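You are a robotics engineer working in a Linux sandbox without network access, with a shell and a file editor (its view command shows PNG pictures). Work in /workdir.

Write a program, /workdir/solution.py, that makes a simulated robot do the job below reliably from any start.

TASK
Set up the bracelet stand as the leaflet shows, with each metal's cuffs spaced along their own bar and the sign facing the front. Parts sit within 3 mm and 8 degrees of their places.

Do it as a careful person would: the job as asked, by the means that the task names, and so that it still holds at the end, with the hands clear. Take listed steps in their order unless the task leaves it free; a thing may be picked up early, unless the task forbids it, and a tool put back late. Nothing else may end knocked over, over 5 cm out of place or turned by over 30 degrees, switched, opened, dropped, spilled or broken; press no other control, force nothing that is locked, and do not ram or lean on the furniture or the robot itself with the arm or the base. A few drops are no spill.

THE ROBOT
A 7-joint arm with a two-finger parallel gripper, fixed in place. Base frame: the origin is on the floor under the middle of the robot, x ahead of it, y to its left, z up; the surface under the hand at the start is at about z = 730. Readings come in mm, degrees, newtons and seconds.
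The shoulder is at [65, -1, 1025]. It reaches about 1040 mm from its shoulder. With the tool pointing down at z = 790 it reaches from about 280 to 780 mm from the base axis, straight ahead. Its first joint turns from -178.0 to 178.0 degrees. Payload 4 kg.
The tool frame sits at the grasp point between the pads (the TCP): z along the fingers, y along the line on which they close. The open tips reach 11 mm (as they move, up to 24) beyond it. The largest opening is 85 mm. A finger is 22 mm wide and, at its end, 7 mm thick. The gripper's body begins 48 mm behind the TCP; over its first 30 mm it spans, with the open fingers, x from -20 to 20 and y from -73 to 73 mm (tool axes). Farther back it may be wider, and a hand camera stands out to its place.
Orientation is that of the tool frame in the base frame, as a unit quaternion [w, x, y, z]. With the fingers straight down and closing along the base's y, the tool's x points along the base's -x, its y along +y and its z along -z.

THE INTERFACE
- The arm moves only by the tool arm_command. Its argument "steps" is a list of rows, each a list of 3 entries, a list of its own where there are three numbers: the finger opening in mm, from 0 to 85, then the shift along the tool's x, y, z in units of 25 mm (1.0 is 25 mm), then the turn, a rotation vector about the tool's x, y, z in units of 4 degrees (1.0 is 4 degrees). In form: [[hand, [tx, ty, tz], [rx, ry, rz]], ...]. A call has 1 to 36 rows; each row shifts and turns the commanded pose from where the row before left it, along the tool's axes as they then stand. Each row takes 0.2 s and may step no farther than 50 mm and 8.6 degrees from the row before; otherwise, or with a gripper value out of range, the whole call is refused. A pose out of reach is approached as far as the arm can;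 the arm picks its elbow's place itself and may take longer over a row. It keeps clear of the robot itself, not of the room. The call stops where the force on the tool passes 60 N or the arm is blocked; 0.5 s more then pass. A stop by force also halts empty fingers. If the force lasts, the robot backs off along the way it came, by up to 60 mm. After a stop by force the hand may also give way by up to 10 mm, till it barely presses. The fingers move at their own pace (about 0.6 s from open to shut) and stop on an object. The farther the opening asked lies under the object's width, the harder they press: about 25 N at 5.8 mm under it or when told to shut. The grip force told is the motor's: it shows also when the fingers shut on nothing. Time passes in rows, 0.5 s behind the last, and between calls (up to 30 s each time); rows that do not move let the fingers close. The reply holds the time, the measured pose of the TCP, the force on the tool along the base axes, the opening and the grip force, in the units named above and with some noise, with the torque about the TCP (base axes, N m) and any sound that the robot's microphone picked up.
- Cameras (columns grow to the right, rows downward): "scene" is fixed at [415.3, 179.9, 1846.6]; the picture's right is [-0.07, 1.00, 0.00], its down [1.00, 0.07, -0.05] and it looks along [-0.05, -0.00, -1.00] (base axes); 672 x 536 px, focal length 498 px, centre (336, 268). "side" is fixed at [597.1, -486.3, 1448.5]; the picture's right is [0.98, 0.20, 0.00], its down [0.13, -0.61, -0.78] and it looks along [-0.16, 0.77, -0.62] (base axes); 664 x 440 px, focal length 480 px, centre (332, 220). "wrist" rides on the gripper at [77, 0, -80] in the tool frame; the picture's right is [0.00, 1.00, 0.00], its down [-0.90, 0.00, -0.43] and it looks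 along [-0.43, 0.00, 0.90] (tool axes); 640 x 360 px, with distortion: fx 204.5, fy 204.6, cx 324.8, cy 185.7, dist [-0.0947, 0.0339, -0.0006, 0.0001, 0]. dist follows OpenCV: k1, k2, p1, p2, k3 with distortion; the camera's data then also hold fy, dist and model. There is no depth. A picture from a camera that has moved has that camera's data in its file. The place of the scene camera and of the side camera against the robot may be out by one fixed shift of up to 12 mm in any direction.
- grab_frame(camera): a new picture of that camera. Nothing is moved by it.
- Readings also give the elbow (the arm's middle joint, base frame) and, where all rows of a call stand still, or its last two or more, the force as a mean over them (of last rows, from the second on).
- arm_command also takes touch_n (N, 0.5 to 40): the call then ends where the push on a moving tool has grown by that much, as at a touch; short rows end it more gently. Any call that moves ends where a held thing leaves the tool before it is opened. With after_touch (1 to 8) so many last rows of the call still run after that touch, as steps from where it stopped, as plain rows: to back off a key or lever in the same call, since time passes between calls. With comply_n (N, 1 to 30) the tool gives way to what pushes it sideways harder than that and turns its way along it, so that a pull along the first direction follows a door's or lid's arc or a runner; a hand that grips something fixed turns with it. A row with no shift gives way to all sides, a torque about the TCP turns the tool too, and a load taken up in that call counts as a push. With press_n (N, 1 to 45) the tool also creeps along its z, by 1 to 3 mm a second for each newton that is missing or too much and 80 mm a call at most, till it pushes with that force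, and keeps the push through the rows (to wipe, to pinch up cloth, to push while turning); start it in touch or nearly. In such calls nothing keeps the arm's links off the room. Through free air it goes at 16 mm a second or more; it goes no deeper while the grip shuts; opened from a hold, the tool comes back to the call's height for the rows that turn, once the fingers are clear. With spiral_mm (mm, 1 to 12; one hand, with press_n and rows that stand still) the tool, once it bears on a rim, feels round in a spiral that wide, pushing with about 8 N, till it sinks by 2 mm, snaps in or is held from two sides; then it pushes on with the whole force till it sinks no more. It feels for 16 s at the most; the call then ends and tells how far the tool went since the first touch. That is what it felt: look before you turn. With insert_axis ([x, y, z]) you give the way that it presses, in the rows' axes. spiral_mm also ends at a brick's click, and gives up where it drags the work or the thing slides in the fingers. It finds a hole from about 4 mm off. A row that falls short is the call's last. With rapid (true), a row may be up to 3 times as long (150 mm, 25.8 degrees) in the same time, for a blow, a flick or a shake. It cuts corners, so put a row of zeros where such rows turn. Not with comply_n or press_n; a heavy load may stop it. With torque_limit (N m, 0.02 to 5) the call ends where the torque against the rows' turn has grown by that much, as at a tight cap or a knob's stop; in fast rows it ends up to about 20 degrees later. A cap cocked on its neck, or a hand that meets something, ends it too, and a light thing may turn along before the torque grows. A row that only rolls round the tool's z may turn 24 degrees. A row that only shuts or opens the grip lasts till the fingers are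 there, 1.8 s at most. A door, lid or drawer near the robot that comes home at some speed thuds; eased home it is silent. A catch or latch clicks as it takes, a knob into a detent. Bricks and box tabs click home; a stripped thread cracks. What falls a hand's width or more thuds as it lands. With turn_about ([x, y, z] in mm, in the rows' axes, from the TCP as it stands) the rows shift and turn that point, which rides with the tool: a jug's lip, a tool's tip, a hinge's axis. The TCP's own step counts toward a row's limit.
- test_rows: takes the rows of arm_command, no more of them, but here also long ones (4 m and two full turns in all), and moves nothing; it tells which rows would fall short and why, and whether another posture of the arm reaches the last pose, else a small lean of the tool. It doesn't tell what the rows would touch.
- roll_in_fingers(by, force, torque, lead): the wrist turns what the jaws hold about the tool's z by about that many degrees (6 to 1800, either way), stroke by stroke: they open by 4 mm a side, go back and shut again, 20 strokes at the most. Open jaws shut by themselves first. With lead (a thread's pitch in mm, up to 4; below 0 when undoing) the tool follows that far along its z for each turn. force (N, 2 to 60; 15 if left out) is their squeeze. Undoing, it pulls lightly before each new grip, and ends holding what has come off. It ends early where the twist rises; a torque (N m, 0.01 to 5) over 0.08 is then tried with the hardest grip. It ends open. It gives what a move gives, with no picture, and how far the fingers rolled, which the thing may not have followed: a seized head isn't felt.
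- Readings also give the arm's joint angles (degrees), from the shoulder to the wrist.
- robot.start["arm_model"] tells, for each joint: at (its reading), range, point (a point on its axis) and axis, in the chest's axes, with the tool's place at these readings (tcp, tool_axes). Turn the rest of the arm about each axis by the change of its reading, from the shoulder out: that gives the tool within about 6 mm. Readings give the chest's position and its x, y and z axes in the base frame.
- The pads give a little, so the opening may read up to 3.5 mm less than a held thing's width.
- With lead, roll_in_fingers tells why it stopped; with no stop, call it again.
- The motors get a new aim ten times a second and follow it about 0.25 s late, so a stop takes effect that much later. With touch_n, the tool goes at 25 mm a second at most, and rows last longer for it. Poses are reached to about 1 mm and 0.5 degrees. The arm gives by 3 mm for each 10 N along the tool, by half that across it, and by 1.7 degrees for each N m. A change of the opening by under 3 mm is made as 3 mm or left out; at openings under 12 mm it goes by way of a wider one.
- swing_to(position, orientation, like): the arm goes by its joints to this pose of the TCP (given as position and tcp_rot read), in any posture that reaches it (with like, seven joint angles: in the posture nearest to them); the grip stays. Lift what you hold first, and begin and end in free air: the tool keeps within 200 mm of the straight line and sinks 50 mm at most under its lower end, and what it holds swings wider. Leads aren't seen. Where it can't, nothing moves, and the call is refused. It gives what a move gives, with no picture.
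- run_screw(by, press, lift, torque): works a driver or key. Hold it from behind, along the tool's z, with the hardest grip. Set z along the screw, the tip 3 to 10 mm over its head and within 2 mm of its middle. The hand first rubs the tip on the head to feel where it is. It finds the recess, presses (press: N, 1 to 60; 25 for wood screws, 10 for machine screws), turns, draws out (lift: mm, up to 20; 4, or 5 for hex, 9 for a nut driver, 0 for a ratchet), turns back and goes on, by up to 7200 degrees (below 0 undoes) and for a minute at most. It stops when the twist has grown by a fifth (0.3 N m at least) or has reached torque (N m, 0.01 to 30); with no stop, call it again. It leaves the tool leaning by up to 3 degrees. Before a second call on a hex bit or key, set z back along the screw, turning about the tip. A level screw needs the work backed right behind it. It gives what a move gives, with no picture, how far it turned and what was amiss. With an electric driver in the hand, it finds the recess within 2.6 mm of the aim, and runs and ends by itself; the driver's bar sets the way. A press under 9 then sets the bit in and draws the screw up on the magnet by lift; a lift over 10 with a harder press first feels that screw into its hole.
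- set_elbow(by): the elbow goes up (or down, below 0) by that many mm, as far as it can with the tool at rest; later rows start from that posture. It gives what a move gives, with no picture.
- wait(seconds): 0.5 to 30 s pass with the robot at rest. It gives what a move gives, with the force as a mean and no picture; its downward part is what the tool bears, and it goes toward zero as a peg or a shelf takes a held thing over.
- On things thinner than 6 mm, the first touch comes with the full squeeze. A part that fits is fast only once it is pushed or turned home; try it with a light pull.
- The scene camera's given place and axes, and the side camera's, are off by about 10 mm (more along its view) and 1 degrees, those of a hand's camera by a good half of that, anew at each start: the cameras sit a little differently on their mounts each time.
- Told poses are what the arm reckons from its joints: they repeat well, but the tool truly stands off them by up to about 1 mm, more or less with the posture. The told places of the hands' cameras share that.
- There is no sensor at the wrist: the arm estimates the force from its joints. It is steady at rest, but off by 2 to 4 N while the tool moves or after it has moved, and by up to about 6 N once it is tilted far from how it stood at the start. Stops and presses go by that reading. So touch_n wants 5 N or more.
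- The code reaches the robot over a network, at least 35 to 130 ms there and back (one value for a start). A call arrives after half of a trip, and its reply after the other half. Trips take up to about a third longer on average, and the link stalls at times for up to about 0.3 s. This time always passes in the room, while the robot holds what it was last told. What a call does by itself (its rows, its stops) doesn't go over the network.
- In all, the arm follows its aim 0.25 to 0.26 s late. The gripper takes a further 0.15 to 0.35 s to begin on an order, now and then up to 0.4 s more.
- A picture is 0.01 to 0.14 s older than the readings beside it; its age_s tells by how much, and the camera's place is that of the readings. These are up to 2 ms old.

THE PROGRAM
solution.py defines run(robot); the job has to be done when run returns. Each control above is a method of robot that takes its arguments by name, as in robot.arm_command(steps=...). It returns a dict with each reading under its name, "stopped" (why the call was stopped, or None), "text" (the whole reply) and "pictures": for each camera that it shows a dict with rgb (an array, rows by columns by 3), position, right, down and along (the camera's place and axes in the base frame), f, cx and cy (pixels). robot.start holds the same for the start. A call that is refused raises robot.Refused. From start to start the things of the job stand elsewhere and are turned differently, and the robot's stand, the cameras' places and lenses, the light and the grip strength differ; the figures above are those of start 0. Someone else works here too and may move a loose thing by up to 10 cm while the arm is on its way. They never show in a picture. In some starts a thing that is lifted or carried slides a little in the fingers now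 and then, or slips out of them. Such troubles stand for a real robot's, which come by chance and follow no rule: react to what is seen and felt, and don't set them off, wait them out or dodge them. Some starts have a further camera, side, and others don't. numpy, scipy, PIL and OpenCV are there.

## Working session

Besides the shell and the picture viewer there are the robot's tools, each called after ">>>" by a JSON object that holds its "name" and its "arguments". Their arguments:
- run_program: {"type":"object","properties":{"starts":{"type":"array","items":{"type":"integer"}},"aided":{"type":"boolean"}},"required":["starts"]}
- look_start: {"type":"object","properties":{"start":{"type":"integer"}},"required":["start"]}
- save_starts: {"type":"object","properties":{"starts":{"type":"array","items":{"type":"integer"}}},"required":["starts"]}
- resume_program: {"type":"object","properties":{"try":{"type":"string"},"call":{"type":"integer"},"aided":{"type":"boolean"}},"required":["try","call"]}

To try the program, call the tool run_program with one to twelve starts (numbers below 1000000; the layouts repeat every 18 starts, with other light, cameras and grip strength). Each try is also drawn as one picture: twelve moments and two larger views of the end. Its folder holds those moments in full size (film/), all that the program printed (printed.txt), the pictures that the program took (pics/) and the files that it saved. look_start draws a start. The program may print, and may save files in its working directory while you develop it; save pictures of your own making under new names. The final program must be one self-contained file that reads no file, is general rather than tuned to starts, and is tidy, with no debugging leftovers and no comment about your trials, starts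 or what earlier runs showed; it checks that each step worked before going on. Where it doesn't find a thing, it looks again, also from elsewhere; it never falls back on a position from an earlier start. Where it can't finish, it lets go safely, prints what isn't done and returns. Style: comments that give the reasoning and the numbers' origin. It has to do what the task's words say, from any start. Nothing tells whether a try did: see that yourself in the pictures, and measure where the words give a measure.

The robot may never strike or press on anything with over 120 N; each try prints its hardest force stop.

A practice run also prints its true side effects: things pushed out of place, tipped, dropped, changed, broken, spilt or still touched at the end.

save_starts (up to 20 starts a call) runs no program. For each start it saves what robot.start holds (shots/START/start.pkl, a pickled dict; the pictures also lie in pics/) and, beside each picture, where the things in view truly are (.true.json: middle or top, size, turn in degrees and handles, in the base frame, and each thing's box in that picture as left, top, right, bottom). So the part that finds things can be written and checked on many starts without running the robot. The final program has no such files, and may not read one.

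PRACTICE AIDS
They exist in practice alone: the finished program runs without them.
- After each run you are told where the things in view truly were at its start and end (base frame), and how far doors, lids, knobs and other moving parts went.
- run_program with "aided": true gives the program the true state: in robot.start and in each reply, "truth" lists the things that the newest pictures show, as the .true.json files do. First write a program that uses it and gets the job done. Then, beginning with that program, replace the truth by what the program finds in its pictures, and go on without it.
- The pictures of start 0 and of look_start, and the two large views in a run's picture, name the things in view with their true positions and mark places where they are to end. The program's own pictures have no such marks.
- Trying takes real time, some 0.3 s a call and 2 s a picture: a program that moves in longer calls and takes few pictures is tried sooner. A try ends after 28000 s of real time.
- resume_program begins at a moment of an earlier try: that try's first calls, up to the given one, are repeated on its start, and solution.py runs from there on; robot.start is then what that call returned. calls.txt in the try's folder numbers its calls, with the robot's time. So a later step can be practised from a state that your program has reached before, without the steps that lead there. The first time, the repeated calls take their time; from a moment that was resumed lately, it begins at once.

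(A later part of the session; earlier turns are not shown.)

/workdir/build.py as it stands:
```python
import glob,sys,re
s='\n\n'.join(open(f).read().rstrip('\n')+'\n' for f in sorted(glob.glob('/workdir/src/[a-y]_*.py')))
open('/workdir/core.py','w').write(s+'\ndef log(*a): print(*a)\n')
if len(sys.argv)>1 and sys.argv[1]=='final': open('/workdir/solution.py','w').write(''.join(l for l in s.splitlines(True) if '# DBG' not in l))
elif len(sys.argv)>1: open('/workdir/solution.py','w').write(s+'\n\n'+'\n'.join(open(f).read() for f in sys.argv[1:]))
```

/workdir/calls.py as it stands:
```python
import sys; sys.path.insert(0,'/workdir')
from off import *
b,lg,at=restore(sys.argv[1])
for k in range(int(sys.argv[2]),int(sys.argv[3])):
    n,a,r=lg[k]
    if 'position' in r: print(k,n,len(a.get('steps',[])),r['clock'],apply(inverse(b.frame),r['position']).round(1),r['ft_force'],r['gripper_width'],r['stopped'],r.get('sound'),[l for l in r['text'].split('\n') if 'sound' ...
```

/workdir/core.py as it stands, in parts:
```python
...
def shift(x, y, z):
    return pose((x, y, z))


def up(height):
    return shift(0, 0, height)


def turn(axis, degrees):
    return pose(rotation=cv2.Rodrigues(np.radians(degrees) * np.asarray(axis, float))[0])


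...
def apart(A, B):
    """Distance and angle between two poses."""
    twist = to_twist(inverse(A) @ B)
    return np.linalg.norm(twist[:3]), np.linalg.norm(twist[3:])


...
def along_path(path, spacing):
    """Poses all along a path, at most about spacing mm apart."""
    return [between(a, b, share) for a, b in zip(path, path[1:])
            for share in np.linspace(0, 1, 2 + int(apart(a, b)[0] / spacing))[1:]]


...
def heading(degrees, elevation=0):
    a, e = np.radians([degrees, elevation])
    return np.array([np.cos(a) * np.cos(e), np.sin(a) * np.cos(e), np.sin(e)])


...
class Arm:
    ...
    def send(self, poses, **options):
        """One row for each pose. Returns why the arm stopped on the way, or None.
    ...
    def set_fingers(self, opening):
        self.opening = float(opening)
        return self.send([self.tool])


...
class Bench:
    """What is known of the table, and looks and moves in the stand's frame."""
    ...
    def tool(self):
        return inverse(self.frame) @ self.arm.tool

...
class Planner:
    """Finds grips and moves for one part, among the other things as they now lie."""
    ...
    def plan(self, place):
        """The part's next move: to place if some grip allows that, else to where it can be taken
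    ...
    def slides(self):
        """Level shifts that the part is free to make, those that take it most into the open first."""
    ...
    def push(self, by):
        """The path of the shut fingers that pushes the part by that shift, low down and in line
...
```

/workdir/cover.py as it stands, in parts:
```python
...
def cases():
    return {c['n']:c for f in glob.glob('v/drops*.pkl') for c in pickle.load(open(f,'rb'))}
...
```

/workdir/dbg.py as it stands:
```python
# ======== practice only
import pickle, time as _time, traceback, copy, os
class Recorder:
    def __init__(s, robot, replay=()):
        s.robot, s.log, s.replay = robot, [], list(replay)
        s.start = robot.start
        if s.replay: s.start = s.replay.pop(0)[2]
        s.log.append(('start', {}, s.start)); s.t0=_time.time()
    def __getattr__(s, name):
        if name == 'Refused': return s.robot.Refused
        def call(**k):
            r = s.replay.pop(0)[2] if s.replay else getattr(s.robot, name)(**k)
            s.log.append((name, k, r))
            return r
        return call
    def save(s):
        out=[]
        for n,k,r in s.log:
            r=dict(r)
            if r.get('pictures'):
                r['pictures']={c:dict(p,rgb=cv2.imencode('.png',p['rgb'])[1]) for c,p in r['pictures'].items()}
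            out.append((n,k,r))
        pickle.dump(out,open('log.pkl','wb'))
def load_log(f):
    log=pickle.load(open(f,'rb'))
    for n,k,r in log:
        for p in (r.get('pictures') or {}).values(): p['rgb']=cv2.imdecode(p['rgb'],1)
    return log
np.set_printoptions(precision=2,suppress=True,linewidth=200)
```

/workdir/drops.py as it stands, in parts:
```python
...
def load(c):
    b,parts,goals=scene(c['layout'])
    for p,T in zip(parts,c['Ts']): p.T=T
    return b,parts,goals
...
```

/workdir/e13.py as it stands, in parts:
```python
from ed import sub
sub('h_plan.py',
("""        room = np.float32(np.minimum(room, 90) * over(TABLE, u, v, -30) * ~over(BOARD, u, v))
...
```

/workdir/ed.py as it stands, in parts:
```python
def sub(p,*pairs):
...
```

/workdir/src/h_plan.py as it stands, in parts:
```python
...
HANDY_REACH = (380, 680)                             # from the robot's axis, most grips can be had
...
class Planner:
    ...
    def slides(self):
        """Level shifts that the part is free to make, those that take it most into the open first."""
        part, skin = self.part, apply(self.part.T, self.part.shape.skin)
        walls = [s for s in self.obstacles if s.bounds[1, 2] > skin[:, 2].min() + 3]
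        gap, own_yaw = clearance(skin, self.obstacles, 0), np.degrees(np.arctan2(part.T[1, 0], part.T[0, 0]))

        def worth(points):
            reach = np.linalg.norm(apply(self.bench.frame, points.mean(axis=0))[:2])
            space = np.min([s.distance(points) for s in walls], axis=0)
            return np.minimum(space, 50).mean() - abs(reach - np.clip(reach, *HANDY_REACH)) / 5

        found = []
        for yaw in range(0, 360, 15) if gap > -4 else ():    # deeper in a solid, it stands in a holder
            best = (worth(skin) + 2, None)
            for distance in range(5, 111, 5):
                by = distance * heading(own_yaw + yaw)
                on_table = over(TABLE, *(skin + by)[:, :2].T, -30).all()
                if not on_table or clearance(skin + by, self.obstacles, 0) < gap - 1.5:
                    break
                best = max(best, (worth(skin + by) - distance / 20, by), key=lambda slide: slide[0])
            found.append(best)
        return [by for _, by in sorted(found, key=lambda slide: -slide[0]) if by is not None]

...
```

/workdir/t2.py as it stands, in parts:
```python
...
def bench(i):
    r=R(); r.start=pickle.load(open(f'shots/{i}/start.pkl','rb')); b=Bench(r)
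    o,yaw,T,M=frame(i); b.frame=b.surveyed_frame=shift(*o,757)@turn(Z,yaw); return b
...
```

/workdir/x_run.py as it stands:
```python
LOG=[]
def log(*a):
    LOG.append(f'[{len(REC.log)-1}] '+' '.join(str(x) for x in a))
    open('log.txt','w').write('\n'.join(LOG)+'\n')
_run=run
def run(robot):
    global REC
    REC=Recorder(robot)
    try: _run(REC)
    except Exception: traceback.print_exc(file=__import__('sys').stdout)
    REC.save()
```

```bash
cd /workdir && cat > t44.py <<'EOF'
from cover import *
C=cases()
for n in (112,203):
    c=C[n]; b,parts,goals=load(c)
    for p,g in zip(parts[:2],goals): p.T=g
    print([(p.name,p.T[:2,3].round().tolist()) for p in parts[2:5]+parts[14:17]],b.things[-1].T[:2,3])
    bars=sorted(parts[2:5],key=lambda p:p.T[0,3]); (bars[2] if n==112 else bars[0]).T=goals[2]
    for p in bars:
        if p.T[2,3]<0:
            P=Planner(b,p); print(p.T[:3,3],[(x[:2].round().tolist(),P.push(x) is not None) for x in P.slides()])
            ax=p.T[:3,0]*np.sign(p.T[1,0]); print([P.push(d*ax) is not None for d in (-35,50,110)])
EOF
OMP_NUM_THREADS=1 python3 t44.py
```

```text
[('b', [-167.0, 60.0]), ('b', [-222.0, 60.0]), ('b', [-249.0, 60.0]), ('p', [12.0, 162.0]), ('r', [-34.0, 131.0]), ('r', [128.0, 175.0])] [ 43.1 279.8]
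[-249.3   60.3   -5.8] [([-29.0, 8.0], False), ([-30.0, 1.0], False), ([-29.0, -7.0], False), ([-30.0, 18.0], False), ([-26.0, -14.0], False), ([-24.0, 25.0], False), ([-25.0, -24.0], False), ([-22.0, 39.0], False), ([-23.0, -39.0], False), ([-16.0, 63.0], False), ([-11.0, -38.0], False)]
[True, True, True]
[-222.   60.   -6.] [([40.0, -0.0], False), ([39.0, 10.0], False), ([39.0, 22.0], False), ([42.0, 42.0], False), ([39.0, -10.0], False), ([39.0, -23.0], False), ([35.0, -35.0], False), ([32.0, 56.0], False), ([23.0, -39.0], False), ([19.0, 72.0], False), ([10.0, -39.0], False)]
[True, True, True]
[('b', [-167.0, 60.0]), ('b', [-197.0, 60.0]), ('b', [-269.0, 60.0]), ('p', [-16.0, 169.0]), ('r', [194.0, 135.0]), ('r', [270.0, -163.0])] [ 33.1 294.7]
[-197.5   60.2   -6. ] [([-43.0, 12.0], False), ([-45.0, 0.0], False), ([-43.0, 25.0], False), ([-43.0, -12.0], False), ([-42.0, 42.0], False), ([-42.0, 74.0], False), ([-39.0, -22.0], False), ([-35.0, -35.0], False), ([-28.0, 106.0], False), ([-23.0, -39.0], False), ([-10.0, -39.0], False)]
[True, True, True]
[-167.   60.   -6.] [([20.0, 35.0], False), ([14.0, 53.0], False), ([18.0, 18.0], False), ([17.0, 10.0], False), ([14.0, 4.0], False), ([15.0, -0.0], False), ([14.0, -4.0], False), ([13.0, -8.0], False), ([14.0, -14.0], False), ([10.0, -17.0], False), ([6.0, -24.0], False)]
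[True, True, True]
```

```bash
cd /workdir && cat > e14.py <<'EOF'
from ed import sub
sub('h_plan.py',("best = (worth(skin) + 2, None)","best = (worth(skin) + 0.5, None)"),("- distance / 20, by)","- distance / 40, by)"),("*HANDY_REACH)) / 5\n","*HANDY_REACH)) / 15\n"))
EOF
python3 e14.py; python3 build.py; export OMP_NUM_THREADS=1; (python3 cover.py 112 203 84 21 42 161 168 175 189 210 224 273 > v/c0.txt &  python3 cover.py 4 11 165 186 214 228 249 27 167 216 69 82 26 37 72 79 86 149 275 87 241 > v/c1.txt; wait); cat v/c0.txt v/c1.txt | sed 's/\[\[/[/; s/\]\]/]/; s/, / /g' | cut -c1-230
```

```text
112 L 3  s [-290 79 -5 -8 -46 -18] 4.1 4.2 4.8 | b [[-249 60 -6 92 90 51]] 4.7 shove110 4.6 4.4 7s
203 L 5  s [-314 56 5 -41 77 36] 4.3 | b [[-197 60 -6 87 87 56] [-269 60 -6 29 29 87]] 4.5 shove55 4.6 4.6 5s
84 L 11 late s [-154 66 11 -39 -84 -39] 4.1 | b [[-137 59 -6 107 107 34] [-165 59 -6 -69 -69 69] [-261 60 -6 59 59 75]] 4.9 shove80 4.6 4.8 | FAIL p [[-198 246 -11 -102 -9 -9]] shove65 13s
21 L 5  s [-364 75 -3 -73 67 73] 4.9 4.1 | b [[-247 61 -6 104 104 38]] 4.8 shove110 4.8 4.6 5s
42 L 1  s [-337 81 -3 8 -90 8] 4.6 4.2 | b [[-224 60 -6 -8 -8 90] [-249 60 -6 99 99 44]] 4.7 shove110 4.7 4.2 6s
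161 L 17  s [-215 103 11 4 90 -4] 4.3 4.9 | b [[-154 60 -6 47 47 81] [-189 60 -6 120 117 17] [-243 61 -6 117 117 20]] 4.5 shove54 4.4 4.7 7s
168 L 6 late s [-215 84 11 6 -90 6] 4.5 4.2 4.9 | b [[-219 60 -6 85 85 58] [-272 60 -6 94 94 49] [-307 60 -6 -104 -104 38]] 4.6 shove110 4.5 4.1 6s
175 L 13  s [-195 88 11 33 85 -34] 4.1 | b [[-137 61 -6 107 107 35] [-195 60 -6 94 94 49] [-221 59 -6 -75 -75 65]] 3.0 shove110 4.5 4.6 7s
189 L 7 late s [-181 88 11 -18 93 19] 4.9 4.2 4.9 | b [[-183 60 -6 -56 -56 77] [-254 58 -6 -114 -114 25] [-287 60 -6 -34 -34 85]] 4.6 shove109 4.5 4.3 9s
210 L 4  s [-244 72 11 -19 89 19] 4.7 4.3 | b [[-153 60 -6 51 51 79] [-184 60 -6 -127 -127 1] [-238 60 -6 -125 -125 4]] 4.6 shove90 4.5 4.6 10s
224 L 14  s [-283 95 7 -55 71 46] 4.6 4.2 | b [[-191 60 -6 107 107 34] [-257 60 -6 76 75 64]] 4.7 shove95 4.7 4.4 11s
273 L 2  s [-232 71 12 -3 -98 -3] 4.5 4.3 4.9 | b [[-162 60 -6 19 19 88] [-189 61 -6 113 113 26] [-243 60 -6 116 116 21]] 4.5 shove90 4.6 4.6 9s
4 L 13  p [111 274 -11 -38 98 -40] shove35 4.2 4s
11 L 2  FAIL p [252 87 -2 -13 -114 76]  3s
165 L 10  p [207 126 -2 117 -3 -83] shove105 4.4 4.1 3s
186 L 0  p [189 109 -2 98 -70 -89] shove105 4.2 2s
214 L 0  p [400 206 -11 121 -26 -95] shove110 4.2 3s
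228 L 11  p [-169 233 -11 -31 97 6] shove90 4.5 4.1 3s
249 L 12 late p [228 -77 -2 49 -99 63] shove10 -1.1 0.0 2s
27 L 0  sign [-247 -86 -15 -90 -3 3] shove110 4.2 -0.7 4.5 21s
167 L 13  sign [-231 -88 -15 -90 0 0] shove110 4.2 4.2 4.6 18s
216 L 17 late sign [-180 -83 -5 -90 -5 -8] shove59 4.2 4.2 4.6 5s
69 L 0  FAIL sign [-238 -115 -9 110 -1 -1]  17s
82 L 12  FAIL r [358 177 -8 -35 91 67] shove45 11s
26 L 15 late FAIL r [110 45 10 15 89 20]  6s
37 L 2 late FAIL c [38 10 6 -125 -5 -125]  16s
72 L 17  FAIL c [340 22 19 -171 -1 1] 4.5 4.5 shove15 2s
79 L 1 late FAIL c [67 23 6 -105 37 105] 4.5 4.5 37s
86 L 17  FAIL c [310 140 11 -113 101 -33] 4.5 | c [[339 129 17 -5 -1 -5]] 4.5 4.4 4.4 4s
149 L 5  FAIL c [352 358 1 -144 14 -4]  17s
275 L 3 late FAIL c [275 118 7 -101 -42 -31] 4.5 4s
87 L 11  FAIL c [275 115 -12 117 -20 117]  3s
241 L 8 late FAIL c [232 -9 -12 40 -83 40] 4.5 4.4 | p [[230 -1 -4 -64 -39 73]] 1.7 4.8 1s
```

```bash
cd /workdir && cat > x_drop.py <<'EOF'
# practice only: lets chosen parts fall
ODDS=dict(Side=0.0,Bar=0.35,Cuff=0.0,Post=1,Ring=0.0,Sign=1); LATE=0.0; TOSS=1
_move,_fetch=Bench.move,fetch
class D: rng=None; plan=None; done=set()
def fetch(bench,part,move):
    if D.rng is None: D.rng=np.random.default_rng(int(bench.robot.start['pictures']['wrist']['rgb'].sum())+SEED)
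    D.plan=None
    if id(part) not in D.done and D.rng.random()<ODDS[type(part).__name__]:
        D.plan=['z',D.rng.uniform(25,125),0] if D.rng.random()>LATE else ['s',D.rng.uniform(150,500),0]
        if D.plan[0]=='z' and D.rng.random()<TOSS: D.plan=['t',50,0]
    D.done.add(id(part)); _fetch(bench,part,move)
def move(self,path,step,touch=None):
    if self.held and D.plan:
        fine=along_path([self.tool]+list(path),3); last=self.tool
        for k,T in enumerate(fine):
            D.plan[2]+=apart(last,T)[0]; last=T
            if D.plan[2]>D.plan[1]:
                plan,D.plan=D.plan,None
                _move(self,fine[:k+1],step,touch)
                if plan[0]=='t':
                    p=self.held; s=D.rng.choice([-1,1])
                    if isinstance(p,Bar): G=shift(-D.rng.uniform(22,30)*(1 if self.tool[0,3]>-250 else -1),0,-20)@self.tool
                    elif isinstance(p,Sign): G=shift(0,D.rng.uniform(20,50),0)@self.tool@turn(X,s*20)
                    else: G=self.tool@turn(heading(D.rng.uniform(0,360)),35)
                    _move(self,[G],12)
                log('DROP',self.held.name,plan[0],round(plan[1]),(self.tool@self.in_hand)[:3,3])
                self.arm.set_fingers(min(self.grip.width+(5 if plan[0]!='t' else 16),85)); self.arm.send([self.arm.tool]*2); self.arm.opening=0.
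                return _move(self,[up(0.5)@self.tool]*4,step)
    return _move(self,path,step,touch)
Bench.move=move
SEED=1
EOF
python3 build.py dbg.py x_drop.py x_run.py; cat lg.py
```

```text
import sys,re,glob
# short digest of a run's logs
pat=sys.argv[2] if len(sys.argv)>2 else 'TROUBLE|stock|still at|visit fails|confirm|search|seat [1-9]|recheck|kit '
for f in sorted(glob.glob(f'/workdir/runs/{sys.argv[1]}*/log.txt')):
    print('==',f.split('/')[-2])
    for l in open(f):
        if re.search(pat,l): print(re.sub(r'(\d)\.0\b',r'\1',re.sub(r' +',' ',l.rstrip().replace('np.float64','')))[:170])
```

>>> {"name": "run_program", "arguments": {"starts": [3,16,6,8]}}

```text
start 3: the program ran to its end; ended at 776 s after 405 calls; force stops 0; side effects: none; picture: runs/020_start3/film.png
truly, at the start (base frame, mm): stepped side middle [252.0, 654.0, 811.0], turned -45.0 degrees; stepped side middle [286.0, 620.0, 811.0], turned -45.0 degrees; velvet bar middle [316.0, 576.0, 751.0], turned 45.0 degrees; velvet bar middle [355.0, 537.0, 751.0], turned 45.0 degrees; velvet bar middle [394.0, 499.0, 751.0], turned 45.0 degrees; copper cuff middle [728.0, 122.0, 776.0], turned -45.0 degrees; copper cuff middle [623.0, 86.0, 776.0], turned -45.0 degrees; copper cuff middle [832.0, 159.0, 776.0], turned -45.0 degrees; brass cuff middle [691.0, 18.0, 776.0], turned -45.0 degrees; brass cuff middle [694.0, 156.0, 776.0], turned -45.0 degrees; brass cuff middle [798.0, 193.0, 776.0], turned -45.0 degrees; aluminium cuff middle [764.0, 227.0, 776.0], turned -45.0 degrees; aluminium cuff middle [762.0, 88.0, 776.0], turned -45.0 degrees; aluminium cuff middle [657.0, 52.0, 776.0], turned -45.0 degrees; shop sign middle [230.0, 433.0, 760.0], turned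 -45.0 degrees; ring post middle [593.0, 444.0, 776.0], turned 62.0 degrees
truly, at the end (base frame, mm): stepped side middle [399.0, 409.0, 816.0], turned -45.0 degrees; stepped side middle [540.0, 267.0, 816.0], turned -45.0 degrees; velvet bar middle [514.0, 381.0, 878.0], turned -45.0 degrees; velvet bar middle [469.0, 338.0, 848.0], turned -45.0 degrees; velvet bar middle [425.0, 294.0, 818.0], turned -45.0 degrees; copper cuff middle [426.0, 294.0, 805.0], turned -45.0 degrees; copper cuff middle [387.0, 333.0, 805.0], turned -45.0 degrees; copper cuff middle [464.0, 254.0, 805.0], turned -45.0 degrees; brass cuff middle [430.0, 374.0, 835.0], turned -45.0 degrees; brass cuff middle [468.0, 336.0, 835.0], turned -44.0 degrees; brass cuff middle [508.0, 298.0, 835.0], turned -45.0 degrees; aluminium cuff middle [552.0, 343.0, 865.0], turned -45.0 degrees; aluminium cuff middle [514.0, 381.0, 865.0], turned -45.0 degrees; aluminium cuff middle [475.0, 420.0, 865.0], turned -45.0 degrees; shop sign middle [230.0, 433.0, 760.0], turned -45.0 degrees; ring post middle [538.0, 418.0, 762.0], turned 75.0 degrees
Trouble: the bar slipped out of the fingers.
Trouble: the post slipped out of the fingers.
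Stopped: there is no room to grip the post.
Not in place: post, brass ring, silver ring, sign.

start 16: the program ran to its end; ended at 1778 s after 960 calls; force stops 0; side effects: display post on the floor; picture: runs/020_start16/film.png
truly, at the start (base frame, mm): stepped side middle [491.0, 284.0, 811.0], turned -90.0 degrees; stepped side middle [491.0, 236.0, 811.0], turned -90.0 degrees; velvet bar middle [481.0, 184.0, 751.0], turned 0.0 degrees; velvet bar middle [481.0, 129.0, 751.0], turned 0.0 degrees; velvet bar middle [481.0, 74.0, 751.0], turned 0.0 degrees; copper cuff middle [451.0, -428.0, 776.0], turned -90.0 degrees; copper cuff middle [351.0, -380.0, 776.0], turned -90.0 degrees; copper cuff middle [551.0, -476.0, 776.0], turned -90.0 degrees; brass cuff middle [351.0, -476.0, 776.0], turned -90.0 degrees; brass cuff middle [451.0, -380.0, 776.0], turned -90.0 degrees; brass cuff middle [551.0, -428.0, 776.0], turned -90.0 degrees; aluminium cuff middle [551.0, -380.0, 776.0], turned -90.0 degrees; aluminium cuff middle [451.0, -476.0, 776.0], turned -90.0 degrees; aluminium cuff middle [351.0, -428.0, 776.0], turned -90.0 degrees; shop sign middle [319.0, 144.0, 760.0], turned -90.0 degrees; ring post middle [270.0, -212.0, 767.0], turned -133.0 degrees
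truly, at the end (base frame, mm): stepped side middle [420.0, 7.0, 816.0], turned -90.0 degrees; stepped side middle [421.0, -193.0, 816.0], turned -90.0 degrees; velvet bar middle [483.0, -93.0, 878.0], turned -90.0 degrees; velvet bar middle [421.0, -93.0, 848.0], turned -90.0 degrees; velvet bar middle [359.0, -93.0, 818.0], turned -90.0 degrees; copper cuff middle [358.0, -93.0, 805.0], turned -90.0 degrees; copper cuff middle [358.0, -38.0, 805.0], turned -89.0 degrees; copper cuff middle [358.0, -147.0, 805.0], turned -90.0 degrees; brass cuff middle [418.0, -39.0, 835.0], turned -90.0 degrees; brass cuff middle [420.0, -93.0, 835.0], turned -90.0 degrees; brass cuff middle [420.0, -148.0, 835.0], turned -89.0 degrees; aluminium cuff middle [482.0, -148.0, 865.0], turned -89.0 degrees; aluminium cuff middle [481.0, -93.0, 865.0], turned -90.0 degrees; aluminium cuff middle [482.0, -38.0, 865.0], turned -89.0 degrees; shop sign middle [319.0, 144.0, 760.0], turned -90.0 degrees; ring post middle [273.0, -235.0, 11.0], turned -143.0 degrees
Trouble: the bar slipped out of the fingers.
Trouble: the bar does not go into its place.
Trouble: the bar does not go into its place.
Trouble: the bar does not go into its place.
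Trouble: the bar does not go into its place.
Trouble: the bar does not go into its place.
Trouble: the bar does not go into its place.
Trouble: the bar does not go into its place.
Trouble: the post slipped out of the fingers.
Stopped: the post is nowhere to be seen.
Not in place: brass cuff, post, brass ring, silver ring, sign.

start 6: the program ran to its end; ended at 868 s after 443 calls; force stops 0; side effects: none; picture: runs/020_start6/film.png
truly, at the start (base frame, mm): stepped side middle [441.0, 284.0, 811.0], turned -90.0 degrees; stepped side middle [441.0, 236.0, 811.0], turned -90.0 degrees; velvet bar middle [431.0, 184.0, 751.0], turned 0.0 degrees; velvet bar middle [431.0, 129.0, 751.0], turned 0.0 degrees; velvet bar middle [431.0, 74.0, 751.0], turned 0.0 degrees; copper cuff middle [401.0, -428.0, 776.0], turned -90.0 degrees; copper cuff middle [301.0, -380.0, 776.0], turned -90.0 degrees; copper cuff middle [501.0, -476.0, 776.0], turned -90.0 degrees; brass cuff middle [301.0, -476.0, 776.0], turned -90.0 degrees; brass cuff middle [401.0, -380.0, 776.0], turned -90.0 degrees; brass cuff middle [501.0, -428.0, 776.0], turned -90.0 degrees; aluminium cuff middle [501.0, -380.0, 776.0], turned -90.0 degrees; aluminium cuff middle [401.0, -476.0, 776.0], turned -90.0 degrees; aluminium cuff middle [301.0, -428.0, 776.0], turned -90.0 degrees; shop sign middle [269.0, 144.0, 760.0], turned -90.0 degrees; ring post middle [532.0, -329.0, 776.0], turned 55.0 degrees
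truly, at the end (base frame, mm): stepped side middle [372.0, 7.0, 816.0], turned -90.0 degrees; stepped side middle [371.0, -193.0, 816.0], turned -90.0 degrees; velvet bar middle [434.0, -93.0, 878.0], turned -90.0 degrees; velvet bar middle [371.0, -92.0, 848.0], turned -90.0 degrees; velvet bar middle [309.0, -93.0, 818.0], turned -90.0 degrees; copper cuff middle [309.0, -93.0, 805.0], turned -89.0 degrees; copper cuff middle [308.0, -38.0, 805.0], turned -89.0 degrees; copper cuff middle [419.0, -409.0, 769.0], turned -94.0 degrees; brass cuff middle [370.0, -39.0, 835.0], turned -89.0 degrees; brass cuff middle [370.0, -93.0, 835.0], turned -88.0 degrees; brass cuff middle [371.0, -148.0, 835.0], turned -89.0 degrees; aluminium cuff middle [435.0, -148.0, 865.0], turned 90.0 degrees; aluminium cuff middle [434.0, -93.0, 865.0], turned -90.0 degrees; aluminium cuff middle [433.0, -38.0, 865.0], turned -90.0 degrees; shop sign middle [269.0, 144.0, 760.0], turned -90.0 degrees; ring post middle [532.0, -329.0, 776.0], turned 55.0 degrees
Trouble: the bar slipped out of the fingers.
Trouble: the bar slipped out of the fingers.
Trouble: the copper cuff slipped out of the fingers.
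Stopped: there is no room to grip the copper cuff.
Not in place: copper cuff, post, brass ring, silver ring, sign.

start 8: the program ran to its end; ended at 865 s after 443 calls; force stops 0; side effects: none; picture: runs/020_start8/film.png
truly, at the start (base frame, mm): stepped side middle [252.0, 513.0, 811.0], turned -45.0 degrees; stepped side middle [286.0, 479.0, 811.0], turned -45.0 degrees; velvet bar middle [316.0, 435.0, 751.0], turned 45.0 degrees; velvet bar middle [355.0, 396.0, 751.0], turned 45.0 degrees; velvet bar middle [394.0, 357.0, 751.0], turned 45.0 degrees; copper cuff middle [728.0, -19.0, 776.0], turned -45.0 degrees; copper cuff middle [623.0, -56.0, 776.0], turned -45.0 degrees; copper cuff middle [832.0, 18.0, 776.0], turned -45.0 degrees; brass cuff middle [691.0, -124.0, 776.0], turned -45.0 degrees; brass cuff middle [694.0, 15.0, 776.0], turned -45.0 degrees; brass cuff middle [798.0, 52.0, 776.0], turned -45.0 degrees; aluminium cuff middle [764.0, 86.0, 776.0], turned -45.0 degrees; aluminium cuff middle [762.0, -53.0, 776.0], turned -45.0 degrees; aluminium cuff middle [657.0, -90.0, 776.0], turned -45.0 degrees; shop sign middle [230.0, 292.0, 760.0], turned -45.0 degrees; ring post middle [631.0, 3.0, 776.0], turned 48.0 degrees
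truly, at the end (base frame, mm): stepped side middle [399.0, 268.0, 816.0], turned -45.0 degrees; stepped side middle [540.0, 126.0, 816.0], turned -45.0 degrees; velvet bar middle [513.0, 241.0, 878.0], turned -45.0 degrees; velvet bar middle [470.0, 196.0, 848.0], turned -45.0 degrees; velvet bar middle [425.0, 153.0, 818.0], turned -45.0 degrees; copper cuff middle [425.0, 151.0, 805.0], turned -45.0 degrees; copper cuff middle [386.0, 192.0, 805.0], turned -45.0 degrees; copper cuff middle [464.0, 114.0, 805.0], turned -45.0 degrees; brass cuff middle [430.0, 236.0, 835.0], turned -45.0 degrees; brass cuff middle [469.0, 196.0, 835.0], turned -45.0 degrees; brass cuff middle [508.0, 157.0, 835.0], turned -45.0 degrees; aluminium cuff middle [552.0, 202.0, 865.0], turned 135.0 degrees; aluminium cuff middle [513.0, 240.0, 865.0], turned -45.0 degrees; aluminium cuff middle [474.0, 279.0, 865.0], turned -45.0 degrees; shop sign middle [230.0, 292.0, 760.0], turned -45.0 degrees; ring post middle [661.0, -66.0, 750.0], turned 41.0 degrees
Trouble: the bar slipped out of the fingers.
Trouble: the post slipped out of the fingers.
Stopped: there is no room to grip the post.
Not in place: post, brass ring, silver ring, sign.
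```

```bash
cd /workdir && python3 lg.py 020_start3 'TROUBLE|DROP|confirm|plan (post|shove)|search post' ; python3 lg.py 020_start8 'TROUBLE|DROP|confirm|plan (post|shove)'; python3 lg.py 020_start6 'TROUBLE|DROP|confirm|plan (post|shove)'; python3 lg.py 020_start16 'TROUBLE|DROP|confirm (bar|brass)|plan (bar|shove)|seat [1-9]|recheck|bar at|slid'
```

```text
== 020_start3
[17] search post (0,) [(12, 162, 19, 0.52), (-31, 132, 18, 0.12), (123, 172, 19, 0.09), (567, -123, 12, 0.04)]
[24] confirm post [ 11.97 162.17 -5. 0. 0. 97.05] 0.78 0.42 3 0
[24] confirm ring [-35. 130. -13.8 0. 0. 0. ] 0 0 0 0
[24] confirm ring [128.54 175.35 -13.8 -0. -0. -0.17] 0 0 0 -0
[24] confirm ring [-45.95 119.19 -23.87 0. 0. 0. ] 0 0 0 -3.1
[24] confirm ring [ 128.45 175.28 -15.11 18.11 6.44 -142.18] 0 0 0 -3.9
[24] confirm ring [-247.5 -122.5 -9. 46.72 46.72 -80.93] 0 0 0 -2.6
[24] confirm ring [-274.43 -133.4 -13.8 0. 0. 0. ] 0 0 0 0
[24] confirm ring [-314.92 -119.02 -11.1 0. 0. 0. ] 0 0 0 -1.9
[24] confirm ring [-35. 130. -13.8 0. 0. 0. ] 0 0 0 0
[24] confirm ring [128.54 175.35 -13.8 -0. -0. -0.17] 0 0 0 -0
[24] confirm ring [-45.95 119.19 -23.87 0. 0. 0. ] 0 0 0 -3.1
[24] confirm ring [ 128.45 175.28 -15.11 18.11 6.44 -142.18] 0 0 0 -3.9
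[24] confirm ring [-247.5 -122.5 -9. 46.72 46.72 -80.93] 0 0 0 -2.6
[24] confirm ring [-274.43 -133.4 -13.8 0. 0. 0. ] 0 0 0 0
[24] confirm ring [-314.92 -119.02 -11.1 0. 0. 0. ] 0 0 0 -1.9
[41] confirm sign [-237.04 -101.04 24.18 -180. 0.1 0.23] 0.95 0.71 3 -4.3
[66] confirm ring [-34.28 131.23 -13.8 -0. -0. -0.55] 0.7 0.51 3 -0
[91] confirm ring [128.05 174.36 -12.2 -15.52 2.42 -1.49] 0.54 0.41 3 -1.2
[170] DROP bar t 50 [-252.58 59.1 23.07]
[173] TROUBLE the bar slipped out of the fingers [-252.46 85.21 42.12] 358.1
[191] confirm bar [-256.82 59.96 -6.02 98.61 -98.76 -44.25] 0.96 0.6 3 -0
[369] plan post 4.7 16.6 1 [160. -40. 0. 0. 0. 0.]
[379] DROP post t 50 [ 6.52 149.16 44.47]
[382] TROUBLE the post slipped out of the fingers [ 10.37 153.07 82.67] 701.2
[393] search post (0,) [(-5, 107, 24, 0.07), (0, 135, 21, 0.04), (1, 80, 85, 0.04), (3, 90, 61, 0.04)]
[393] search post (68, 80, 92, 104) [(-8, 105, 5, 0.44), (-13, 84, 10, 0.13), (7, 142, -5, 0.1), (31, 128, 8, 0.09)]
[404] confirm post [ -0.36 126.12 -4.53 67.32 29.64 -74.95] 0.74 0.36 3 -0
== 020_start8
[28] confirm post [251.02 -23.14 -5. 0. 0. 151.3 ] 0.86 0.45 3 0
[39] confirm ring [-30.14 128.11 -13.8 -0. -0. -0.81] 0.74 0.52 3 -0
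[49] confirm ring [261.23 331.91 -22.8 -0. -0. 4.17] 0.63 0.41 3 -0
[109] DROP bar t 50 [-246.1 60.8 26.52]
[112] TROUBLE the bar slipped out of the fingers [-246.75 85.94 44.4 ] 215.3
[134] confirm bar [-244.72 61.02 -6.13 125.41 126.23 3.19] 0.82 0.45 3 -0.1
[134] plan shove bar [ -0.72 110. 0. ] [-243.86 -70.3 9.93 0.59 -180. -0. ]
[159] confirm bar [-248.2 172.11 -6.2 67.93 69.69 70.79] 0.87 0.5 3 -0.2
[373] plan post 4.4 16.6 1 [160. -40. 0. 0. 0. 0.]
[385] DROP post t 50 [258.31 -43.93 52.78]
[388] TROUBLE the post slipped out of the fingers [251.49 -23.24 84.9 ] 711.7
[412] confirm post [285.73 -44.29 -1.73 63.54 85.66 46.05] 0.78 0.48 3 -0.4
[412] plan shove post [14.97 -0.88 0. ] [ 252.43 -34.44 14.11 112.72 -119.52 19.87]
[442] confirm post [297.46 -46.52 -1.12 -11.33 102.77 -21.95] 0.77 0.47 3 0.2
== 020_start6
[32] confirm post [236.14 161.21 -5. 0. -0. 90.7 ] 0.78 0.44 3 0
[43] confirm ring [ 78.02 129.23 -13.8 0. 0. 1.06] 0.77 0.52 3 -0
[55] confirm ring [430.11 168.94 -13.8 -0. 0. 0.01] 0.7 0.56 3 -0
[97] TROUBLE the bar slipped out of the fingers [-166.25 110.46 150.25] 205.2
[119] confirm bar [-172.09 78. -6.16 16.64 15.26 84.03] 0.88 0.51 3 -0.1
[165] TROUBLE the bar slipped out of the fingers [-277.65 86. 39.97] 329
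[189] confirm bar [-276.55 61.26 -6.2 0.56 0.56 90.35] 0.94 0.54 3 -0.2
[209] confirm copper cuff [383.05 130.08 17.61 -1.38 0.31 -0.41] 0.83 0.45 3 0.4
[422] TROUBLE the copper cuff slipped out of the fingers [272.07 71.3 192.67] 799.3
[442] confirm copper cuff [ 316.59 50.32 10.47 -3.59 -115.82 134.2 ] 0.57 0.35 3 -0.5
== 020_start16
[81] plan bar 4.7 24 1 [ 0. -62. 61. 0. 0. 0.]
[84] bar at [-167.16 60.33 -5.77 -0.72 -0.7 89.94] moved [ 0.14 0.41 0.18 1. -0.01 -0.05] 0.88
[99] plan bar 4.7 24 1 [ 0. 0. 91. 0. 0. 0.]
[103] bar at [-222.18 60.36 -5.84 0.58 0.75 89.96] moved [ 0.04 0.22 0.15 -0.22 0.04 -0.06] 0.92
[109] DROP bar t 50 [-244.4 60.16 24.97]
[112] TROUBLE the bar slipped out of the fingers [-244.67 85.34 44.61] 225.2
[133] confirm bar [-244.73 60.85 -6. 24.08 -24.24 -88. ] 0.86 0.51 3 0
[133] plan shove bar [ 0.74 110. 0. ] [-245.61 -70.46 9.93 0.6 180. 0. ]
[159] confirm bar [-246.92 171.59 -6.16 53.62 54.31 78.43] 0.88 0.52 3 -0.1
[159] plan bar 4.8 24 1 [ 0. 0. 91. 0. 0. 0.]
[161] bar at [-247. 171.77 -5.8 -16.21 -16.59 89.53] moved [ 0.18 -0.05 0.36 -0.28 -0.09 -0.12] 0.9
[178] seat 1 True [-0.2 0.28 7.78] [-0.8, -1.1, -0.9] [-28.1, 15.1, -2.5, 133.6, -33.5, 14.9, -32.9]
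[183] seat 2 True [-0.29 -0.11 7.03] [-0.3, 1.7, 0] [-28.4, 15, -3.1, 134.4, -35.8, 13.9, -30.9]
[188] seat 3 True [ 0.51 0.86 13.87] [1.7, 0.3, 0.5] [-25.8, 14, 0.5, 133.3, -33.5, 16.2, -32.3]
[191] slid [-0.28 -0.07 -1.13 0. 0.93 -0.21]
[193] seat 4 True [ 1.09 0.59 12.29] [0.4, 0.4, -1.3] [-26.6, 14.5, -0.4, 133.6, -36.5, 16.1, -30.4]
[194] TROUBLE the bar does not go into its place [ 22.15 -6.15 152.88] 396.2
[224] confirm bar [-247.19 171.4 -6.17 53.59 53.92 78.19] 0.9 0.53 3 -0.1
[224] plan bar 4.8 24 1 [ 0. 0. 91. 0. 0. 0.]
[226] bar at [-247.27 171.29 -5.85 -16.58 -16.76 89.13] moved [-0.11 -0.04 0.32 -0.41 -0.03 -0.1 ] 0.91
[232] slid [-0.04 0.15 0.28 -0.04 0.7 -0.08]
[243] seat 1 True [ 0.71 0.99 10.83] [-0.5, 0.5, -0.8] [-35, 16, -4.4, 131.3, -34.1, 17.6, -27.4]
[246] slid [-0.14 0.07 -1.8 -0.03 0.53 -0.07]
[248] seat 2 True [0.26 0.3 8.86] [-0.2, -0.4, -0.4] [-35.7, 16.7, -4.8, 131.3, -36.1, 18.1, -25.5]
[253] seat 3 True [-0.16 -0.24 8.33] [-2.5, 1.9, -1] [-37.1, 16.9, -5.5, 131.6, -38, 17.5, -22.8]
[258] seat 4 True [ 0.74 0.59 11.21] [0.8, 0.7, 1.2] [-34.9, 16.3, -3.7, 131.3, -37.2, 18.8, -24.8]
[259] TROUBLE the bar does not go into its place [ 47.27 -5.61 152.34] 510.4
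[287] confirm bar [-248.98 171.49 -6.11 -14.96 -14.95 89.05] 0.86 0.53 3 -0
[287] plan bar 4.8 24 1 [ 0. 0. 91. 0. 0. 0.]
[289] bar at [-248.85 171.15 -5.64 -15.37 -15.26 88.96] moved [-0.34 -0.27 0.4 -0.46 0.07 -0.03] 0.86
[295] slid [-0.01 0.1 -0.5 -0.04 1.25 -0.12]
[299] slid [ 0.03 0.08 0.43 -0.04 -1.64 0.01]
[308] seat 1 True [ 0.24 0.41 11.32] [0.5, 1.5, -0.9] [-39.6, 17.8, -6.4, 127.3, -24.1, 20.3, -34.5]
[313] slid [-0. 0.1 0.35 -0.04 -0.92 -0.13]
[315] seat 2 True [-0.16 0.7 8.22] [-1.1, -0.2, 1] [-38.7, 17.8, -6.4, 128.3, -24.1, 18.6, -35.5]
[320] slid [-0.01 0.13 0.61 -0.05 -1. -0.13]
[322] seat 3 True [ 0.42 0.22 16.9 ] [0.2, 0.9, 1.1] [-35.2, 16.3, -2.7, 127.6, -21.6, 20.1, -38.6]
[329] seat 4 True [ 0.02 0.52 10.46] [0.9, 1.2, -0.3] [-36, 17, -4.3, 128.9, -23.9, 18, -36.4]
[330] TROUBLE the bar does not go into its place [ 76.87 -6.09 154.27] 626.7
[358] confirm bar [-249.15 171.12 -6.17 -16.47 -16.5 89.01] 0.83 0.53 3 -0.1
[358] plan bar 4.5 24 1 [ 0. 0. 91. 0. 0. 180.]
[360] bar at [-249.02 171.33 -5.95 -16.66 -16.8 89. ] moved [ 0.21 -0.2 0.16 -0.31 -0.07 0. ] 0.89
[366] slid [ 0.26 -0.19 -1.46 -0. -0.73 0.26]
[370] slid [-0.13 -0.03 0.86 -0.02 0.54 0.16]
[375] slid [-0.74 0.78 4.55 0.34 1.7 0.09]
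[377] seat 1 True [ 0.8 -0.97 12.75] [0.5, 0.4, 2.8] [-26.9, 38.2, -20.2, 92.3, 7.2, 73.6, 93.2]
[380] slid [ 0.29 -0.04 -2.79 -0.05 -0.67 0.22]
[382] seat 2 True [-0.39 -0.57 6.38] [1.4, 0.1, 2.5] [-26.9, 39.1, -20.4, 92.9, 7, 72.5, 93.2]
[387] seat 3 True [ 0.28 -0.46 13.59] [0, -0.3, 2.8] [-27.3, 38.5, -20.4, 92.3, 7.1, 73.5, 93.5]
[392] seat 4 True [ 0.04 -1.05 8.66] [3.1, -0.2, -0.1] [-27.1, 38.6, -20.7, 93.2, 6.9, 72.3, 93.2]
[393] TROUBLE the bar does not go into its place [-23.71 7.01 154.08] 734.8
[421] confirm bar [-249.07 171.86 -6.14 54.07 54.32 77.9 ] 0.81 0.51 3 -0.1
[421] plan bar 4.5 24 1 [ 0. 0. 91. 0. 0. 180.]
[423] bar at [-248.91 172.02 -6.06 -15.79 -16.27 89.41] moved [ 0.16 -0.18 0.03 -0.19 -0.29 0.14] 0.82
[433] slid [-0.32 -0.12 1.51 0.08 -1.33 -0.18]
[440] seat 1 True [ 0.04 -0.84 9.76] [1.3, 0, 0.8] [-27.3, 38, -22.4, 94.5, 5.1, 71.1, 92.3]
[443] slid [ 0.36 -0.08 -1.69 0.08 0.66 -0.39]
[445] seat 2 True [ 0.17 -0.27 8.78] [1.3, -0.4, 2.4] [-26.4, 38.2, -22.2, 94.7, 5.5, 70.6, 91.2]
[450] seat 3 True [-0.37 -0.58 10.89] [1.8, 0.8, -0.1] [-26.8, 37.9, -22.2, 94.6, 5.7, 71, 91.4]
[453] slid [ 0.39 0.01 -1.97 0. 0.57 -0.02]
[455] seat 4 True [-0.11 -0.71 9.72] [1.4, 0.4, 0.1] [-26.3, 38.2, -22.4, 95, 5.7, 70.4, 91]
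[456] TROUBLE the bar does not go into its place [-49.22 5.69 151.5 ] 843.5
[484] confirm bar [-248.45 172.06 -6.07 56.08 56.62 77.11] 0.81 0.51 3 -0
[484] plan bar 4.6 24 1 [ 0. 0. 91. 0. 0. 0.]
[486] bar at [-247.93 172.04 -5.97 -13.68 -14.26 90.05] moved [-0.03 -0.53 -0.06 -0.34 -0.32 0.24] 0.7
[497] slid [ 0.08 -0.02 -0.24 0. 1.18 -0.01]
[506] seat 1 True [1.04 0.28 8.99] [-0.6, -0.6, -0.4] [-10.9, 16.6, 17.6, 131.3, -20.6, 13.6, -45.3]
[512] slid [ 0.2 0.01 -1.01 -0.01 -0.39 -0.11]
[514] seat 2 True [ 0.19 0.05 10.03] [-0.3, 1.4, -2] [-8.4, 16.5, 19.3, 131.8, -20.1, 13, -46.8]
[522] seat 3 True [ 0.25 -0.26 9.84] [-0.3, -0.8, 0.8] [-9.3, 16.7, 19.4, 131.4, -22, 13.5, -44.1]
[530] seat 4 True [-0.9 0.54 10.8 ] [1.3, 0.1, 0.1] [-7.5, 16.4, 20.1, 131.6, -20.6, 13.9, -46.7]
[531] TROUBLE the bar does not go into its place [ 72.04 -4.32 151.81] 967.7
[559] confirm bar [-249.3 171.08 -6.14 54.01 54.63 78.2 ] 0.83 0.52 3 -0.1
[559] plan bar 4.8 24 1 [ 0. 0. 91. 0. 0. 0.]
[561] bar at [-249.4 171.01 -5.72 -16.19 -16.26 89.57] moved [-0.06 -0.05 0.43 -0.53 0.08 -0. ] 0.87
[567] slid [ 0.01 0.18 0.38 -0.07 0.74 -0.01]
[578] seat 1 True [0.51 0.29 8.05] [-1.2, -0.6, 0.6] [-47, 19.9, -13.4, 127.9, -37, 26.6, -20.8]
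[581] slid [-0.16 0.11 -0.91 -0.08 1.47 -0.1 ]
[583] seat 2 True [ 0.38 -0.07 8.54] [0.1, 0.2, 1.5] [-47.4, 20.6, -13.1, 127.3, -38, 28.4, -19.3]
[586] slid [-0.18 0.13 -0.83 -0.08 2.11 -0.15]
[588] seat 3 True [ 0.51 -0.06 10.62] [-1.1, 1, 1] [-48.9, 21.8, -12.2, 125.5, -38.6, 32, -17]
[591] slid [-0.14 0.09 -0.57 -0.06 1.47 -0.09]
[593] seat 4 True [-0.1 0.07 13.22] [2, 0.8, -1.4] [-48.6, 21.8, -11.9, 125.3, -39.2, 33.7, -16.8]
[594] TROUBLE the bar does not go into its place [ 26.09 -5.14 150.52] 1078
[624] confirm bar [-247.85 169.72 -6. 109. 109.77 31.17] 0.87 0.52 3 0.1
[624] plan bar 4.7 24 1 [ 0. 0. 91. 0. 0. 0.]
[626] bar at [-247.9 169.15 -5.93 -24.7 -24.78 87.9 ] moved [-0.57 0.01 0.09 0.16 0.06 0.01] 0.9
[641] plan bar 4.7 24 1 [ 0. 62. 121. 0. 0. 0.]
[645] bar at [-277.16 60.24 -6.26 0.98 1.19 89.99] moved [-0.01 -0.23 0.26 0.32 0.11 0.03] 0.87
[672] slid [ 0.26 -0.13 -2.61 0.03 1.63 -0.09]
[708] slid [ 0.25 -0.18 -3.14 -0.11 -0.51 0.07]
[816] slid [ 0.05 -0.07 0.12 0.03 2.12 -0.07]
[878] DROP post t 50 [ 122.85 -141.28 38.01]
[881] TROUBLE the post slipped out of the fingers [ 119.01 -151.98 75.03] 1559.6
[903] recheck brass cuff [-54.37 -0.11 75.78] 0.29 63
```

```bash
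cd /workdir && grep -c "seat [1-9]" runs/01[4-9]_start*/log.txt | grep -v ":0"; sed -n '/^\[159\] plan/,/^\[178\]/p' runs/020_start16/log.txt | cut -c1-170; ls -la runs/020_start16/ | head; python3 calls.py 020_start16 159 176 | cut -c1-150
```

```text
runs/014_start22/log.txt:4
runs/015_start32/log.txt:4
runs/015_start33/log.txt:1
runs/016_start45/log.txt:1
runs/017_start45/log.txt:1
runs/018_start0/log.txt:9
runs/018_start1/log.txt:5
runs/018_start5/log.txt:4
[159] plan bar 4.8 24 1 [ 0.  0. 91.  0.  0.  0.]
[161] bar at [-247.    171.77   -5.8   -16.21  -16.59   89.53] moved [ 0.18 -0.05  0.36 -0.28 -0.09 -0.12] 0.9
[163]   down False [-0.7  -0.1   0.69 -0.27  0.1  -0.05] [1.4, 0.2, 0.1] [10.7, 53.6, -9.3, 76.4, 10.4, 50.8, -22.3]
[165]   in hand [ 0.11  0.2  -3.66 -0.09 -0.22  0.17] 0.82 99 24.0
[167]   in hand [ 0.07  0.29 -3.03 -0.12 -0.03  0.12] 0.85 100 24.0
[171]   in hand [ 0.11  0.25 -3.11 -0.11 -0.2   0.1 ] 0.72 99 24.0
[173]   seat 0 True [-0.16  0.08  7.82] [-2.7, 0.2, 0.9] [-29.1, 15.0, -3.7, 134.2, -34.5, 14.1, -32.0]
[176]   in hand [ 0.06  0.24 -3.12 -0.11 -0.05  0.09] 0.73 100 24.0
[178]   seat 1 True [-0.2   0.28  7.78] [-0.8, -1.1, -0.9] [-28.1, 15.1, -2.5, 133.6, -33.5, 14.9, -32.9]
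total 89280
drwxr-xr-x  4 agent agent     4096 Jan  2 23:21 .
drwxr-xr-x 75 agent agent     4096 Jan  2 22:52 ..
-rw-r--r--  1 agent agent    22972 Jan  1  1970 calls.txt
drwxr-xr-x  2 agent agent     4096 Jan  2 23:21 film
-rw-r--r--  1 agent agent  1401437 Jan  1  1970 film.png
-rw-r--r--  1 agent agent 89816724 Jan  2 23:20 log.pkl
-rw-r--r--  1 agent agent    27859 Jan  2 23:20 log.txt
drwxr-xr-x  2 agent agent    20480 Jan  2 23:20 pics
-rw-r--r--  1 agent agent      510 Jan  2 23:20 printed.txt
160 arm_command 20 352.2 [-247.6  196.8   66.2] [1.4, -0.6, 0.4] 38.4 None None []
162 arm_command 5 354.7 [-246.5  197.1   19. ] [2.6, 1.7, -0.3] 38.4 None None []
163 arm_command 2 355.7 [-247.2  196.2   11.3] [1.4, 0.2, 0.1] 38.4 None None []
164 arm_command 1 356.9 [-247.3  196.4   12.8] [1.4, 0.4, 0.3] 24.0 None None []
166 arm_command 5 359.7 [-246.6  196.9   67.1] [-0.2, 0.1, 0.4] 24.0 None None []
168 arm_command 6 362.5 [-247.2  196.7  170.5] [1.8, -0.6, 0.4] 24.0 None None []
169 arm_command 16 366.3 [ 25.1  -7.9 172.4] [-0.4, 0.3, -1.4] 24.0 None None []
170 arm_command 2 368.0 [ 23.9  -6.3 154.3] [1.1, 0.0, -1.3] 24.0 None None []
172 arm_command 3 369.8 [ 25.   -7.1 128.2] [-1.5, 0.4, -0.5] 24.0 None None []
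173 arm_command 7 371.7 [ 24.3  -6.8 116.8] [-2.7, 0.2, 0.9] 24.0 stopped in row 7: the force on the tool changed by as much as was asked; the command
174 arm_command 4 373.1 [ 24.5  -6.5 153.3] [-0.7, -1.0, -1.3] 24.0 None None []
175 arm_command 1 373.9 [ 26.1  -6.4 154.1] [0.3, -1.2, -0.5] 24.0 None None []
```

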